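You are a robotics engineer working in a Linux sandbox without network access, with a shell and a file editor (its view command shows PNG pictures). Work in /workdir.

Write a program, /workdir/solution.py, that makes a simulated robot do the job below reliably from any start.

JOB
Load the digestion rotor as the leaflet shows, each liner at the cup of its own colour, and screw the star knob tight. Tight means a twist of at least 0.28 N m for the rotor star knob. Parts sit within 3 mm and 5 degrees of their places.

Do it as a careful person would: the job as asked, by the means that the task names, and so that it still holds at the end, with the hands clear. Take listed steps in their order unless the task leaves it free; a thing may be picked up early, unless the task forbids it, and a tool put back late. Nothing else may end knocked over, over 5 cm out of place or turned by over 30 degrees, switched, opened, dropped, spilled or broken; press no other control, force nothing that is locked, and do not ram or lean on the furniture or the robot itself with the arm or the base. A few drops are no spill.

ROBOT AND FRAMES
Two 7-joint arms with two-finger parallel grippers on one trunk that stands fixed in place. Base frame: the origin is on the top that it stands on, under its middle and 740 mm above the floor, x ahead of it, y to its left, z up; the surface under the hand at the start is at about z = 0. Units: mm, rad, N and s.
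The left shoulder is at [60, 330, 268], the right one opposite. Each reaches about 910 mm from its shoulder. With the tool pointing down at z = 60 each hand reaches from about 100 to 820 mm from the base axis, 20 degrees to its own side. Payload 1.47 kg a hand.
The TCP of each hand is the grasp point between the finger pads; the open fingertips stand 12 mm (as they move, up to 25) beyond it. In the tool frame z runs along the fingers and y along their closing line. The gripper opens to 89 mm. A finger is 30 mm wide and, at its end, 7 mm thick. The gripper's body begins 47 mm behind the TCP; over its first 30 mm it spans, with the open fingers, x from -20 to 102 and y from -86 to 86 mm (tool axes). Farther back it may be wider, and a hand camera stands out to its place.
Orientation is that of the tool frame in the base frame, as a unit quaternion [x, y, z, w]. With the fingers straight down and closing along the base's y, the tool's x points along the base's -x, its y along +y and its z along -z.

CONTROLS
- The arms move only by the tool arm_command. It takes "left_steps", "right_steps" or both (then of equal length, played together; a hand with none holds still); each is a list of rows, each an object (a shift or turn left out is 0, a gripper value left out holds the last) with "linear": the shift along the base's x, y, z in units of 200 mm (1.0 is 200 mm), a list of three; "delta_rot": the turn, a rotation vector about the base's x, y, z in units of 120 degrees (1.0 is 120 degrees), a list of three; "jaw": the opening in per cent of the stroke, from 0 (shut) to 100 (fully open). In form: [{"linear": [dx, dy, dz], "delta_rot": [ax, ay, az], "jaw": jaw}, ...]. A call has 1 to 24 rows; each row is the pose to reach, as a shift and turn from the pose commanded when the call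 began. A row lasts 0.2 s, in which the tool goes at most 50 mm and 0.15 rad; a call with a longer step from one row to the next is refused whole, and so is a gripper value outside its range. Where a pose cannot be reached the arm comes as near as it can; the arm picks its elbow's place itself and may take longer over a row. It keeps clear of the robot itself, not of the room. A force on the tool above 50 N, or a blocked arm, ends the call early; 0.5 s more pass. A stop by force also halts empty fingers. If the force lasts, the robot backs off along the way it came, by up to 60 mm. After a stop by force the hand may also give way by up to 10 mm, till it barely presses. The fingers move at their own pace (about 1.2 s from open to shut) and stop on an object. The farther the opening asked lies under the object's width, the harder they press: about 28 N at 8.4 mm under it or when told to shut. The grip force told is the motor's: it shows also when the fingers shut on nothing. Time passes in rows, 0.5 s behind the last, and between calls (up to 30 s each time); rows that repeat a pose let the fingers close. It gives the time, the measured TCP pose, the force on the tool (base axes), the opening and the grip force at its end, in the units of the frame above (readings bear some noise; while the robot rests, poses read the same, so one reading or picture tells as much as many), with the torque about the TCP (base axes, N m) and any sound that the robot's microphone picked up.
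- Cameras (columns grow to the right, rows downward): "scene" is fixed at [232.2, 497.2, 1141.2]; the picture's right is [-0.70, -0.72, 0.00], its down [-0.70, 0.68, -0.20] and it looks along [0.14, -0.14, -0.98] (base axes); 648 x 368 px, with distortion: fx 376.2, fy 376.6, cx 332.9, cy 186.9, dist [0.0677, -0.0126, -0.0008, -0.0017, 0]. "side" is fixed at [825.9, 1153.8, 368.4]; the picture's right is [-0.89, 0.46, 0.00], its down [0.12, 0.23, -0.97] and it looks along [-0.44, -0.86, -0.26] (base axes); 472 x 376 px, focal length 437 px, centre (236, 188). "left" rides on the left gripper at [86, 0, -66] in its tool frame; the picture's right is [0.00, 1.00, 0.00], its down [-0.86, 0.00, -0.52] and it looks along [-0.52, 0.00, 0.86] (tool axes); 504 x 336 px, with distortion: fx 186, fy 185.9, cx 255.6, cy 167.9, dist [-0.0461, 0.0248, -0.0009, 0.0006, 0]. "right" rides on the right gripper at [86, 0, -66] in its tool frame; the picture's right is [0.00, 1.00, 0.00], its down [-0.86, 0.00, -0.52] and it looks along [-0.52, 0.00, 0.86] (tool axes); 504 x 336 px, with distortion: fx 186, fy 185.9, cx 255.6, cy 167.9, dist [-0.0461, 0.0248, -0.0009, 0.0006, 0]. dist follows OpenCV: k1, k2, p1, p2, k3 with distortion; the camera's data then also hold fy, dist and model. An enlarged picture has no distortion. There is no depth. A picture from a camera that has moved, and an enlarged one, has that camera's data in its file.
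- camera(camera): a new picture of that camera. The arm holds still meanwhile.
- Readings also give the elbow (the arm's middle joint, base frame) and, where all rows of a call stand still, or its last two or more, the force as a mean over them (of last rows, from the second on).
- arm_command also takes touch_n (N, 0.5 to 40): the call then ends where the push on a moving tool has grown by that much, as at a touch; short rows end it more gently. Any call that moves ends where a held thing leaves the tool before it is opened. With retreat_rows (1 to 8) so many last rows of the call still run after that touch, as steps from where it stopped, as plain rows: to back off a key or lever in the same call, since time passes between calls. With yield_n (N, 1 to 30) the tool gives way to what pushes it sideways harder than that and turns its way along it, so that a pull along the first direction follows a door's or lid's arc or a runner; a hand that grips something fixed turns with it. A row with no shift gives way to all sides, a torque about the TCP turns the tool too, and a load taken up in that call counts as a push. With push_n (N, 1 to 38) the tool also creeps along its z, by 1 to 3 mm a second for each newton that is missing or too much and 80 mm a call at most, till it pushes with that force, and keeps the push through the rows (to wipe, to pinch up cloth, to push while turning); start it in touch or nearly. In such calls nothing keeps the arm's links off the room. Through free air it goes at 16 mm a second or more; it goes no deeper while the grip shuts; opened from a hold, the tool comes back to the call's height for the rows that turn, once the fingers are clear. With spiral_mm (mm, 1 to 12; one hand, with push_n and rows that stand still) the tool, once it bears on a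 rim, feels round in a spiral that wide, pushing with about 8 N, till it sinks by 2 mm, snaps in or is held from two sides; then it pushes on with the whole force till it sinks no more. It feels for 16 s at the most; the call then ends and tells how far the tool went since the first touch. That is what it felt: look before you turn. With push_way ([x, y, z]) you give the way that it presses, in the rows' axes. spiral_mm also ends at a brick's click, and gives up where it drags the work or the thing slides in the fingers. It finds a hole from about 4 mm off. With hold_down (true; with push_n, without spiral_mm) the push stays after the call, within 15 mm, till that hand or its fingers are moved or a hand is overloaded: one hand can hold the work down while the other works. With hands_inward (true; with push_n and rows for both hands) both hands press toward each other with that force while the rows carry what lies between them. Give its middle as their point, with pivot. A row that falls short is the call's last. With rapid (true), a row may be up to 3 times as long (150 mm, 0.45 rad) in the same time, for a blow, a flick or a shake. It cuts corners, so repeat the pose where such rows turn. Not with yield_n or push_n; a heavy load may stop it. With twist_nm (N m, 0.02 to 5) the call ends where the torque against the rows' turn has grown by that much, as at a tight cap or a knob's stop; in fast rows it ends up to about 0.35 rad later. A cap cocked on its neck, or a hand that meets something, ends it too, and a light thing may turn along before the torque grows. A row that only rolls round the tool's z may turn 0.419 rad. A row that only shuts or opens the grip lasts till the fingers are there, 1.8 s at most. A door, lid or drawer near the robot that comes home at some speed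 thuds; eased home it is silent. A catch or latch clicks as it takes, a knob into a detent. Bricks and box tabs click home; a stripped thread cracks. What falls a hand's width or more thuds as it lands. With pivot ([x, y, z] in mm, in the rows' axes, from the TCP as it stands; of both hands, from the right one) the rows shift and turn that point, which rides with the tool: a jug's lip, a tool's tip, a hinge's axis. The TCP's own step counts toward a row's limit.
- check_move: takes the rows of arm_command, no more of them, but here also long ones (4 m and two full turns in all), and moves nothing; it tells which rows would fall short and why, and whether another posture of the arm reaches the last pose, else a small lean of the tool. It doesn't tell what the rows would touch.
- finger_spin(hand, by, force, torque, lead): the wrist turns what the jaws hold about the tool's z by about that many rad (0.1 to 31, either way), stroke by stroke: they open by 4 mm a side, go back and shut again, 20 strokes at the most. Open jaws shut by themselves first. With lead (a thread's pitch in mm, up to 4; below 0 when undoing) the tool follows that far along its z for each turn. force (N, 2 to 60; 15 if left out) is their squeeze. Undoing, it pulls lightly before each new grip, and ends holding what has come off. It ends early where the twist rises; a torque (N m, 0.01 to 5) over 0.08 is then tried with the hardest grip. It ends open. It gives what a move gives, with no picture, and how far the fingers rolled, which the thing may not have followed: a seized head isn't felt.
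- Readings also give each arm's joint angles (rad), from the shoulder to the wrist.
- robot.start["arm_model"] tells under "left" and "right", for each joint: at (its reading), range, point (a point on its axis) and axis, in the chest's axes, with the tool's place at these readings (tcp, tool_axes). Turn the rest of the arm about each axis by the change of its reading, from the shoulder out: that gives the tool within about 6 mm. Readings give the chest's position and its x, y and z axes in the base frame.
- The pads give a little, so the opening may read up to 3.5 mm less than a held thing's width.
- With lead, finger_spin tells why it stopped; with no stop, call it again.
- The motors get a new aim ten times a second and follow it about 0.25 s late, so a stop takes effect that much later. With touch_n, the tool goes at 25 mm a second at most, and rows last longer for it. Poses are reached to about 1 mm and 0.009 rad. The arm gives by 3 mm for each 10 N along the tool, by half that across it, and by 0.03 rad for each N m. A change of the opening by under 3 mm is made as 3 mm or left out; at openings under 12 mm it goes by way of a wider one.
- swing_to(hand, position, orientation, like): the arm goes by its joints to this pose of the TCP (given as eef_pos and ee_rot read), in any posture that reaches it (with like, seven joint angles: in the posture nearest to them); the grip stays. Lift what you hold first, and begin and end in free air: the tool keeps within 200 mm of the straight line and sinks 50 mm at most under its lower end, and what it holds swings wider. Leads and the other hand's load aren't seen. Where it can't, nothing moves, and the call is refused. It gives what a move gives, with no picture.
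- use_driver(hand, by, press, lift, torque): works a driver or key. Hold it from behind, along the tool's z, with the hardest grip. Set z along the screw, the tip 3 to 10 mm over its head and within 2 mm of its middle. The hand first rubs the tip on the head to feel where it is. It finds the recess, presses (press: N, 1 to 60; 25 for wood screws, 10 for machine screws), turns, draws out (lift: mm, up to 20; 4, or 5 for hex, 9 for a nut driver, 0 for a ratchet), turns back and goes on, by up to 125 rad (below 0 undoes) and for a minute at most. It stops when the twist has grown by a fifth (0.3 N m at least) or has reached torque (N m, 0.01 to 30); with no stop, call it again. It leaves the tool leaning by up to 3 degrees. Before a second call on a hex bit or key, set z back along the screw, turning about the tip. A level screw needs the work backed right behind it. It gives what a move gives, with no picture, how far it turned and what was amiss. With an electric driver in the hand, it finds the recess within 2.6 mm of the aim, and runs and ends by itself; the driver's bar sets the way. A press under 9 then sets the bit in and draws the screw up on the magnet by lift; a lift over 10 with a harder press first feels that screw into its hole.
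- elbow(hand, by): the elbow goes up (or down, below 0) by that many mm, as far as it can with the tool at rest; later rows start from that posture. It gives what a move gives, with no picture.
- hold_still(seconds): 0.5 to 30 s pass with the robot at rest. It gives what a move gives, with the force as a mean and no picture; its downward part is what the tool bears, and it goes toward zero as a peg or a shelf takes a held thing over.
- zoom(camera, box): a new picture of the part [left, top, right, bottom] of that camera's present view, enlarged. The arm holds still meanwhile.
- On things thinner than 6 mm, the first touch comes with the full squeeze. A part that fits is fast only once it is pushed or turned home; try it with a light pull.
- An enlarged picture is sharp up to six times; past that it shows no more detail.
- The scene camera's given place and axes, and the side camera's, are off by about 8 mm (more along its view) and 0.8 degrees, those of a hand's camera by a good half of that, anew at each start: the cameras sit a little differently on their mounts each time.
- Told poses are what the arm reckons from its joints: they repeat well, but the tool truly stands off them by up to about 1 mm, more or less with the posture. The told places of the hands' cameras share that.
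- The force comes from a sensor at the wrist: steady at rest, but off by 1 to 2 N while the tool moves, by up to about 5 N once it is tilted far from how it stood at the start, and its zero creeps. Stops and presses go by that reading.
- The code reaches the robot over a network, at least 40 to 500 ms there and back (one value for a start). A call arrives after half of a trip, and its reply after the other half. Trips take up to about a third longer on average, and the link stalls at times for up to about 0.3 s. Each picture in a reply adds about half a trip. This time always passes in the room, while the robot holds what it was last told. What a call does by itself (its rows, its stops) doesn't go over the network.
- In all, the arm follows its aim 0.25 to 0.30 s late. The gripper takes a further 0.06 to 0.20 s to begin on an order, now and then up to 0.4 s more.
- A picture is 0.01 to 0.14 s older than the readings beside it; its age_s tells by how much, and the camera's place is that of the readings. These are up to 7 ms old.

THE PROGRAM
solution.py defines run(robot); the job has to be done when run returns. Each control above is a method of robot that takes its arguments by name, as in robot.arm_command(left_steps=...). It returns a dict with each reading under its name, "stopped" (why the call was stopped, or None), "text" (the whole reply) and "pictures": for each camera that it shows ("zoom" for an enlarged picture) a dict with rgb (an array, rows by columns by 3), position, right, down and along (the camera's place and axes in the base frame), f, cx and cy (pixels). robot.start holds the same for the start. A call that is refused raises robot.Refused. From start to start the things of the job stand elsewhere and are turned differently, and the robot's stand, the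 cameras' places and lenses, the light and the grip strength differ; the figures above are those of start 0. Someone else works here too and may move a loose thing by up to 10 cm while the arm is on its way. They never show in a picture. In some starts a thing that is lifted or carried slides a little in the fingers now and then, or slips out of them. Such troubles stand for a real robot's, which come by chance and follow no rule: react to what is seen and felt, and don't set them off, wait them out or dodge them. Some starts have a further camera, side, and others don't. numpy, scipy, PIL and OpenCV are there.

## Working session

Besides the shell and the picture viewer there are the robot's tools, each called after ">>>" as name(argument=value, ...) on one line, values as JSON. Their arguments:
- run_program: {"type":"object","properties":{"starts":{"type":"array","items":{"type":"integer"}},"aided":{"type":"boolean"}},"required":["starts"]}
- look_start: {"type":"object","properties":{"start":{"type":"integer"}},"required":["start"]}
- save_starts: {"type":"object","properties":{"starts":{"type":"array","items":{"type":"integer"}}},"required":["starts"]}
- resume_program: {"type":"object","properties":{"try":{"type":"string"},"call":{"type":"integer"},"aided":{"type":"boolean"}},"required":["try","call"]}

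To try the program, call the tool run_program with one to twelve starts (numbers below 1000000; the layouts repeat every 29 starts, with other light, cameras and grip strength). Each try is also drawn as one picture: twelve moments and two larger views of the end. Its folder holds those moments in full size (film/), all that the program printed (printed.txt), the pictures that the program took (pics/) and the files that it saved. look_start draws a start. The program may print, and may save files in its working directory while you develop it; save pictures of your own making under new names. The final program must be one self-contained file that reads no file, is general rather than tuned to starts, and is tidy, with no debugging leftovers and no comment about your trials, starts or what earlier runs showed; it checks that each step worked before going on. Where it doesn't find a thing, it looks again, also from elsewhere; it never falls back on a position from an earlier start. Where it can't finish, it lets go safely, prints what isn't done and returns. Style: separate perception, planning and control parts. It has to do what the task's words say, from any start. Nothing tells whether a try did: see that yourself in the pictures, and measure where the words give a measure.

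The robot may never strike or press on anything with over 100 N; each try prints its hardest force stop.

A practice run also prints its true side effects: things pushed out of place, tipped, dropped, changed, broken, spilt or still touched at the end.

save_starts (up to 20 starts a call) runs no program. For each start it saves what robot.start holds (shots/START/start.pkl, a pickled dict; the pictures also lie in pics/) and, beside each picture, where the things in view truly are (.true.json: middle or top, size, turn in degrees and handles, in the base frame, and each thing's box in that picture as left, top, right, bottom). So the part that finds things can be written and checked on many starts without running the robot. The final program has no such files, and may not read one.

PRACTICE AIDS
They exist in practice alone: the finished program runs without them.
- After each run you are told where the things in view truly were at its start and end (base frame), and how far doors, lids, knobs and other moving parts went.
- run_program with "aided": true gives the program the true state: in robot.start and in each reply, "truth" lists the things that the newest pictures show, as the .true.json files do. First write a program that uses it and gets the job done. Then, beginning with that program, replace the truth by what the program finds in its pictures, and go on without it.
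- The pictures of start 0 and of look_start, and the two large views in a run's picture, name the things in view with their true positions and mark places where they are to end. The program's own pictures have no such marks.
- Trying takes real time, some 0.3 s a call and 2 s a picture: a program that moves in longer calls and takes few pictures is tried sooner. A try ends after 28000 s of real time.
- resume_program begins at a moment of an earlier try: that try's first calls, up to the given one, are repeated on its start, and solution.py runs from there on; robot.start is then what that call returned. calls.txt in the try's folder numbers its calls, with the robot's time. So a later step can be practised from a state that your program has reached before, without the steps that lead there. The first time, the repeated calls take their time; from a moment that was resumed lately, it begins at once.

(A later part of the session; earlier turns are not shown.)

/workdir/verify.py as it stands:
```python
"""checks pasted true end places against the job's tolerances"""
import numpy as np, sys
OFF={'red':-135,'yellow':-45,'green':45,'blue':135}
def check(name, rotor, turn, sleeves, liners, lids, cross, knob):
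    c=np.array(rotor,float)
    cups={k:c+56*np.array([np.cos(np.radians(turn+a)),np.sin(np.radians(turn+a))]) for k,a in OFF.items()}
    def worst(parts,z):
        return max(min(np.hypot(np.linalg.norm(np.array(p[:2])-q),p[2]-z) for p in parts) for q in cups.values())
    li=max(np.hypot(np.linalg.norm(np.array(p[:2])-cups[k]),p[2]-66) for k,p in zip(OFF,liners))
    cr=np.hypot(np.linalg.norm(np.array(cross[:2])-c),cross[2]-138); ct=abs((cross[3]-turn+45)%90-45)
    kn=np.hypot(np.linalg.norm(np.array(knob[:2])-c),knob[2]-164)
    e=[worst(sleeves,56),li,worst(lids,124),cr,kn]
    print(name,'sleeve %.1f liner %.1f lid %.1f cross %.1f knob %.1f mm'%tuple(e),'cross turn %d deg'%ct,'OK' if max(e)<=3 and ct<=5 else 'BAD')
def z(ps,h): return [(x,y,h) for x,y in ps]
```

```bash
cd /workdir && cat > v094.py <<'EOF'
from verify import *
def c(n,r,t,s,l,d,x,k): check(n,r,t,z(s,56),z(l,66),z(d,124),(x[0],x[1],138,x[2]),(*k,164))
c(418,(253,204),-66,[(306,184),(273,257),(201,225),(233,152)],[(202,225),(233,151),(306,183),(273,257)],[(202,224),(274,256),(306,184),(234,151)],(253,204,-156),(253,204))
c(419,(184,174),-47,[(239,172),(187,229),(128,176),(181,118)],[(128,176),(181,118),(240,171),(187,229)],[(240,171),(128,176),(181,118),(187,229)],(184,174,-137),(184,174))
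c(420,(355,-229),-52,[(411,-236),(361,-174),(299,-223),(348,-285)],[(299,-223),(348,-285),(412,-235),(361,-174)],[(348,-285),(411,-236),(299,-223),(361,-173)],(355,-229,128),(355,-229))
c(421,(333,221),-127,[(389,229),(341,166),(326,277),(278,213)],[(326,277),(278,213),(341,166),(389,229)],[(278,213),(341,166),(326,277),(389,228)],(334,221,-37),(333,221))
c(422,(341,211),-137,[(397,210),(285,212),(339,155),(343,267)],[(343,267),(285,212),(338,154),(397,209)],[(339,154),(344,267),(397,209),(285,212)],(341,211,43),(341,211))
c(423,(339,222),47,[(395,224),(341,167),(283,221),(337,279)],[(341,166),(395,224),(338,279),(283,221)],[(338,278),(341,166),(283,221),(395,223)],(339,222,-44),(339,222))
c(424,(382,139),-37,[(438,147),(391,83),(374,195),(327,130)],[(327,130),(391,83),(438,147),(374,195)],[(327,130),(375,195),(438,147),(392,83)],(383,139,144),(382,139))
c(425,(321,187),-142,[(314,131),(377,180),(329,242),(265,194)],[(329,242),(265,194),(314,131),(377,179)],[(265,194),(377,179),(329,242),(314,132)],(321,187,127),(321,187))
c(426,(332,178),-131,[(388,182),(336,122),(328,234),(277,174)],[(328,234),(277,174),(336,121),(389,181)],[(329,234),(277,174),(336,122),(389,181)],(333,178,-132),(332,178))
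c(427,(330,-172),-137,[(328,-227),(274,-170),(331,-116),(386,-173)],[(331,-115),(274,-169),(328,-227),(386,-173)],[(274,-169),(328,-227),(386,-173),(331,-115)],(330,-171,43),(330,-172))
c(428,(303,165),-131,[(306,110),(246,161),(359,169),(299,221)],[(299,221),(247,161),(306,109),(359,169)],[(247,161),(299,221),(306,109),(359,168)],(303,165,-41),(303,165))
c(429,(339,198),-135,[(396,198),(339,142),(284,198),(339,254)],[(339,254),(284,198),(339,141),(395,197)],[(284,198),(396,197),(339,141),(340,253)],(340,197,-45),(339,198))
c(430,(301,229),-135,[(245,230),(301,173),(357,229),(301,285)],[(300,285),(245,230),(301,172),(357,229)],[(301,285),(301,173),(245,229),(357,228)],(300,229,135),(301,229))
c(431,(365,160),126,[(310,168),(373,215),(420,151),(356,104)],[(420,151),(374,215),(309,169),(356,104)],[(310,168),(420,151),(373,215),(356,104)],(365,160,126),(365,160))
c(432,(347,205),-138,[(345,150),(350,262),(292,209),(403,202)],[(351,261),(292,209),(345,150),(404,202)],[(351,261),(345,150),(404,202),(292,208)],(348,206,42),(347,205))
c(433,(258,253),-44,[(257,309),(202,252),(314,254),(258,197)],[(201,252),(259,197),(314,254),(257,309)],[(259,196),(201,253),(257,309),(315,253)],(258,253,45),(258,253))
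c(434,(320,174),-133,[(318,230),(377,175),(265,172),(322,118)],[(318,229),(265,172),(322,118),(377,176)],[(265,172),(323,118),(319,230),(377,176)],(321,174,137),(320,174))
EOF
python3 v094.py
echo; for d in runs/09[345]_start*; do echo "$(basename $d) slips $(grep -c 'left the tool' $d/printed.txt) moved $(grep -c 'no longer' $d/printed.txt) $(grep -o '0\.[0-9]* N m' $d/printed.txt) $(cmp -s $d/solution.py solution.py && echo final)"; done
```

```text
418 sleeve 1.0 liner 1.6 lid 1.3 cross 0.0 knob 0.0 mm cross turn 0 deg OK
419 sleeve 1.4 liner 1.4 lid 1.4 cross 0.0 knob 0.0 mm cross turn 0 deg OK
420 sleeve 1.0 liner 1.6 lid 0.9 cross 0.0 knob 0.0 mm cross turn 0 deg OK
421 sleeve 1.0 liner 1.0 lid 1.0 cross 1.0 knob 0.0 mm cross turn 0 deg OK
422 sleeve 1.0 liner 1.5 lid 1.0 cross 0.0 knob 0.0 mm cross turn 0 deg OK
423 sleeve 1.0 liner 1.4 lid 1.0 cross 0.0 knob 0.0 mm cross turn 1 deg OK
424 sleeve 1.3 liner 1.3 lid 2.3 cross 1.0 knob 0.0 mm cross turn 1 deg OK
425 sleeve 1.3 liner 1.3 lid 1.3 cross 0.0 knob 0.0 mm cross turn 1 deg OK
426 sleeve 0.9 liner 1.5 lid 1.5 cross 1.0 knob 0.0 mm cross turn 1 deg OK
427 sleeve 1.0 liner 1.4 lid 1.4 cross 1.0 knob 0.0 mm cross turn 0 deg OK
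428 sleeve 1.3 liner 0.9 lid 0.9 cross 0.0 knob 0.0 mm cross turn 0 deg OK
429 sleeve 1.0 liner 1.0 lid 1.4 cross 1.4 knob 0.0 mm cross turn 0 deg OK
430 sleeve 1.0 liner 1.0 lid 1.0 cross 1.0 knob 0.0 mm cross turn 0 deg OK
431 sleeve 0.8 liner 0.7 lid 0.8 cross 0.0 knob 0.0 mm cross turn 0 deg OK
432 sleeve 1.4 liner 1.4 lid 1.3 cross 1.4 knob 0.0 mm cross turn 0 deg OK
433 sleeve 1.0 liner 1.0 lid 1.4 cross 0.0 knob 0.0 mm cross turn 1 deg OK
434 sleeve 1.4 liner 1.0 lid 1.0 cross 1.0 knob 0.0 mm cross turn 0 deg OK

093_start406 slips 0 moved 0 0.45 N m final
093_start407 slips 1 moved 0 0.47 N m final
093_start408 slips 0 moved 0 0.46 N m final
093_start409 slips 0 moved 0 0.46 N m final
093_start410 slips 1 moved 0 0.45 N m final
093_start411 slips 0 moved 0 0.47 N m final
093_start412 slips 0 moved 0 0.49 N m final
093_start413 slips 0 moved 0 0.45 N m final
093_start414 slips 0 moved 1 0.47 N m final
093_start415 slips 0 moved 0 0.45 N m final
093_start416 slips 0 moved 1 0.47 N m final
093_start417 slips 0 moved 0 0.47 N m final
094_start418 slips 0 moved 0 0.47 N m final
094_start419 slips 0 moved 0 0.43 N m final
094_start420 slips 0 moved 1 0.47 N m final
094_start421 slips 0 moved 1 0.49 N m final
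094_start422 slips 1 moved 1 0.47 N m final
094_start423 slips 2 moved 0 0.45 N m final
094_start424 slips 0 moved 0 0.45 N m final
094_start425 slips 0 moved 1 0.46 N m final
094_start426 slips 0 moved 0 0.47 N m final
094_start427 slips 4 moved 0 0.45 N m final
094_start428 slips 0 moved 1 0.46 N m final
094_start429 slips 0 moved 0 0.46 N m final
095_start430 slips 0 moved 0 0.46 N m final
095_start431 slips 0 moved 0 0.47 N m final
095_start432 slips 1 moved 0 0.46 N m final
095_start433 slips 0 moved 0 0.46 N m final
095_start434 slips 0 moved 0 0.46 N m final
```

View /workdir/runs/094_start427/film.png

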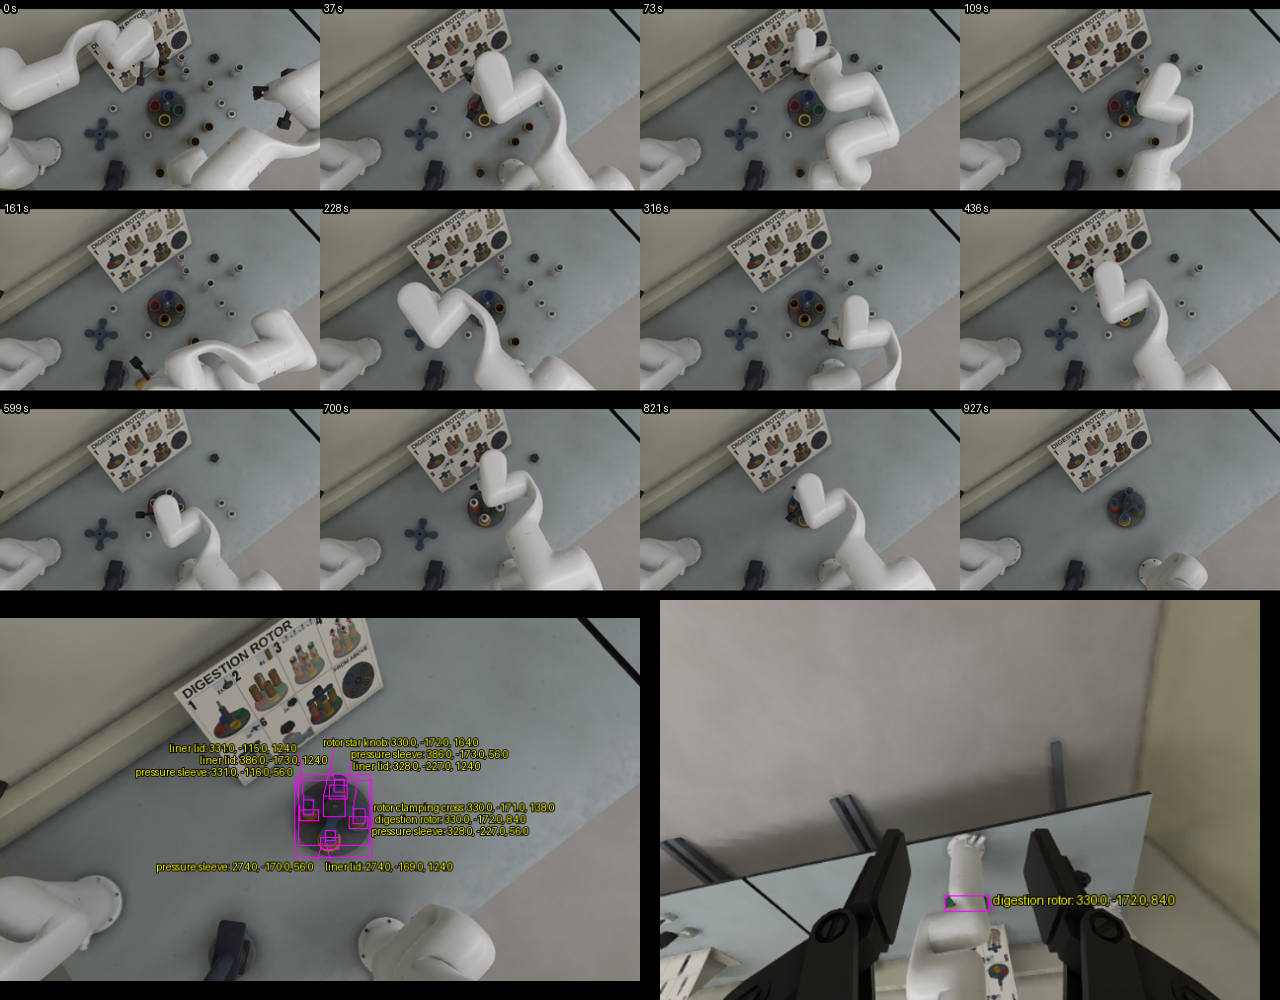

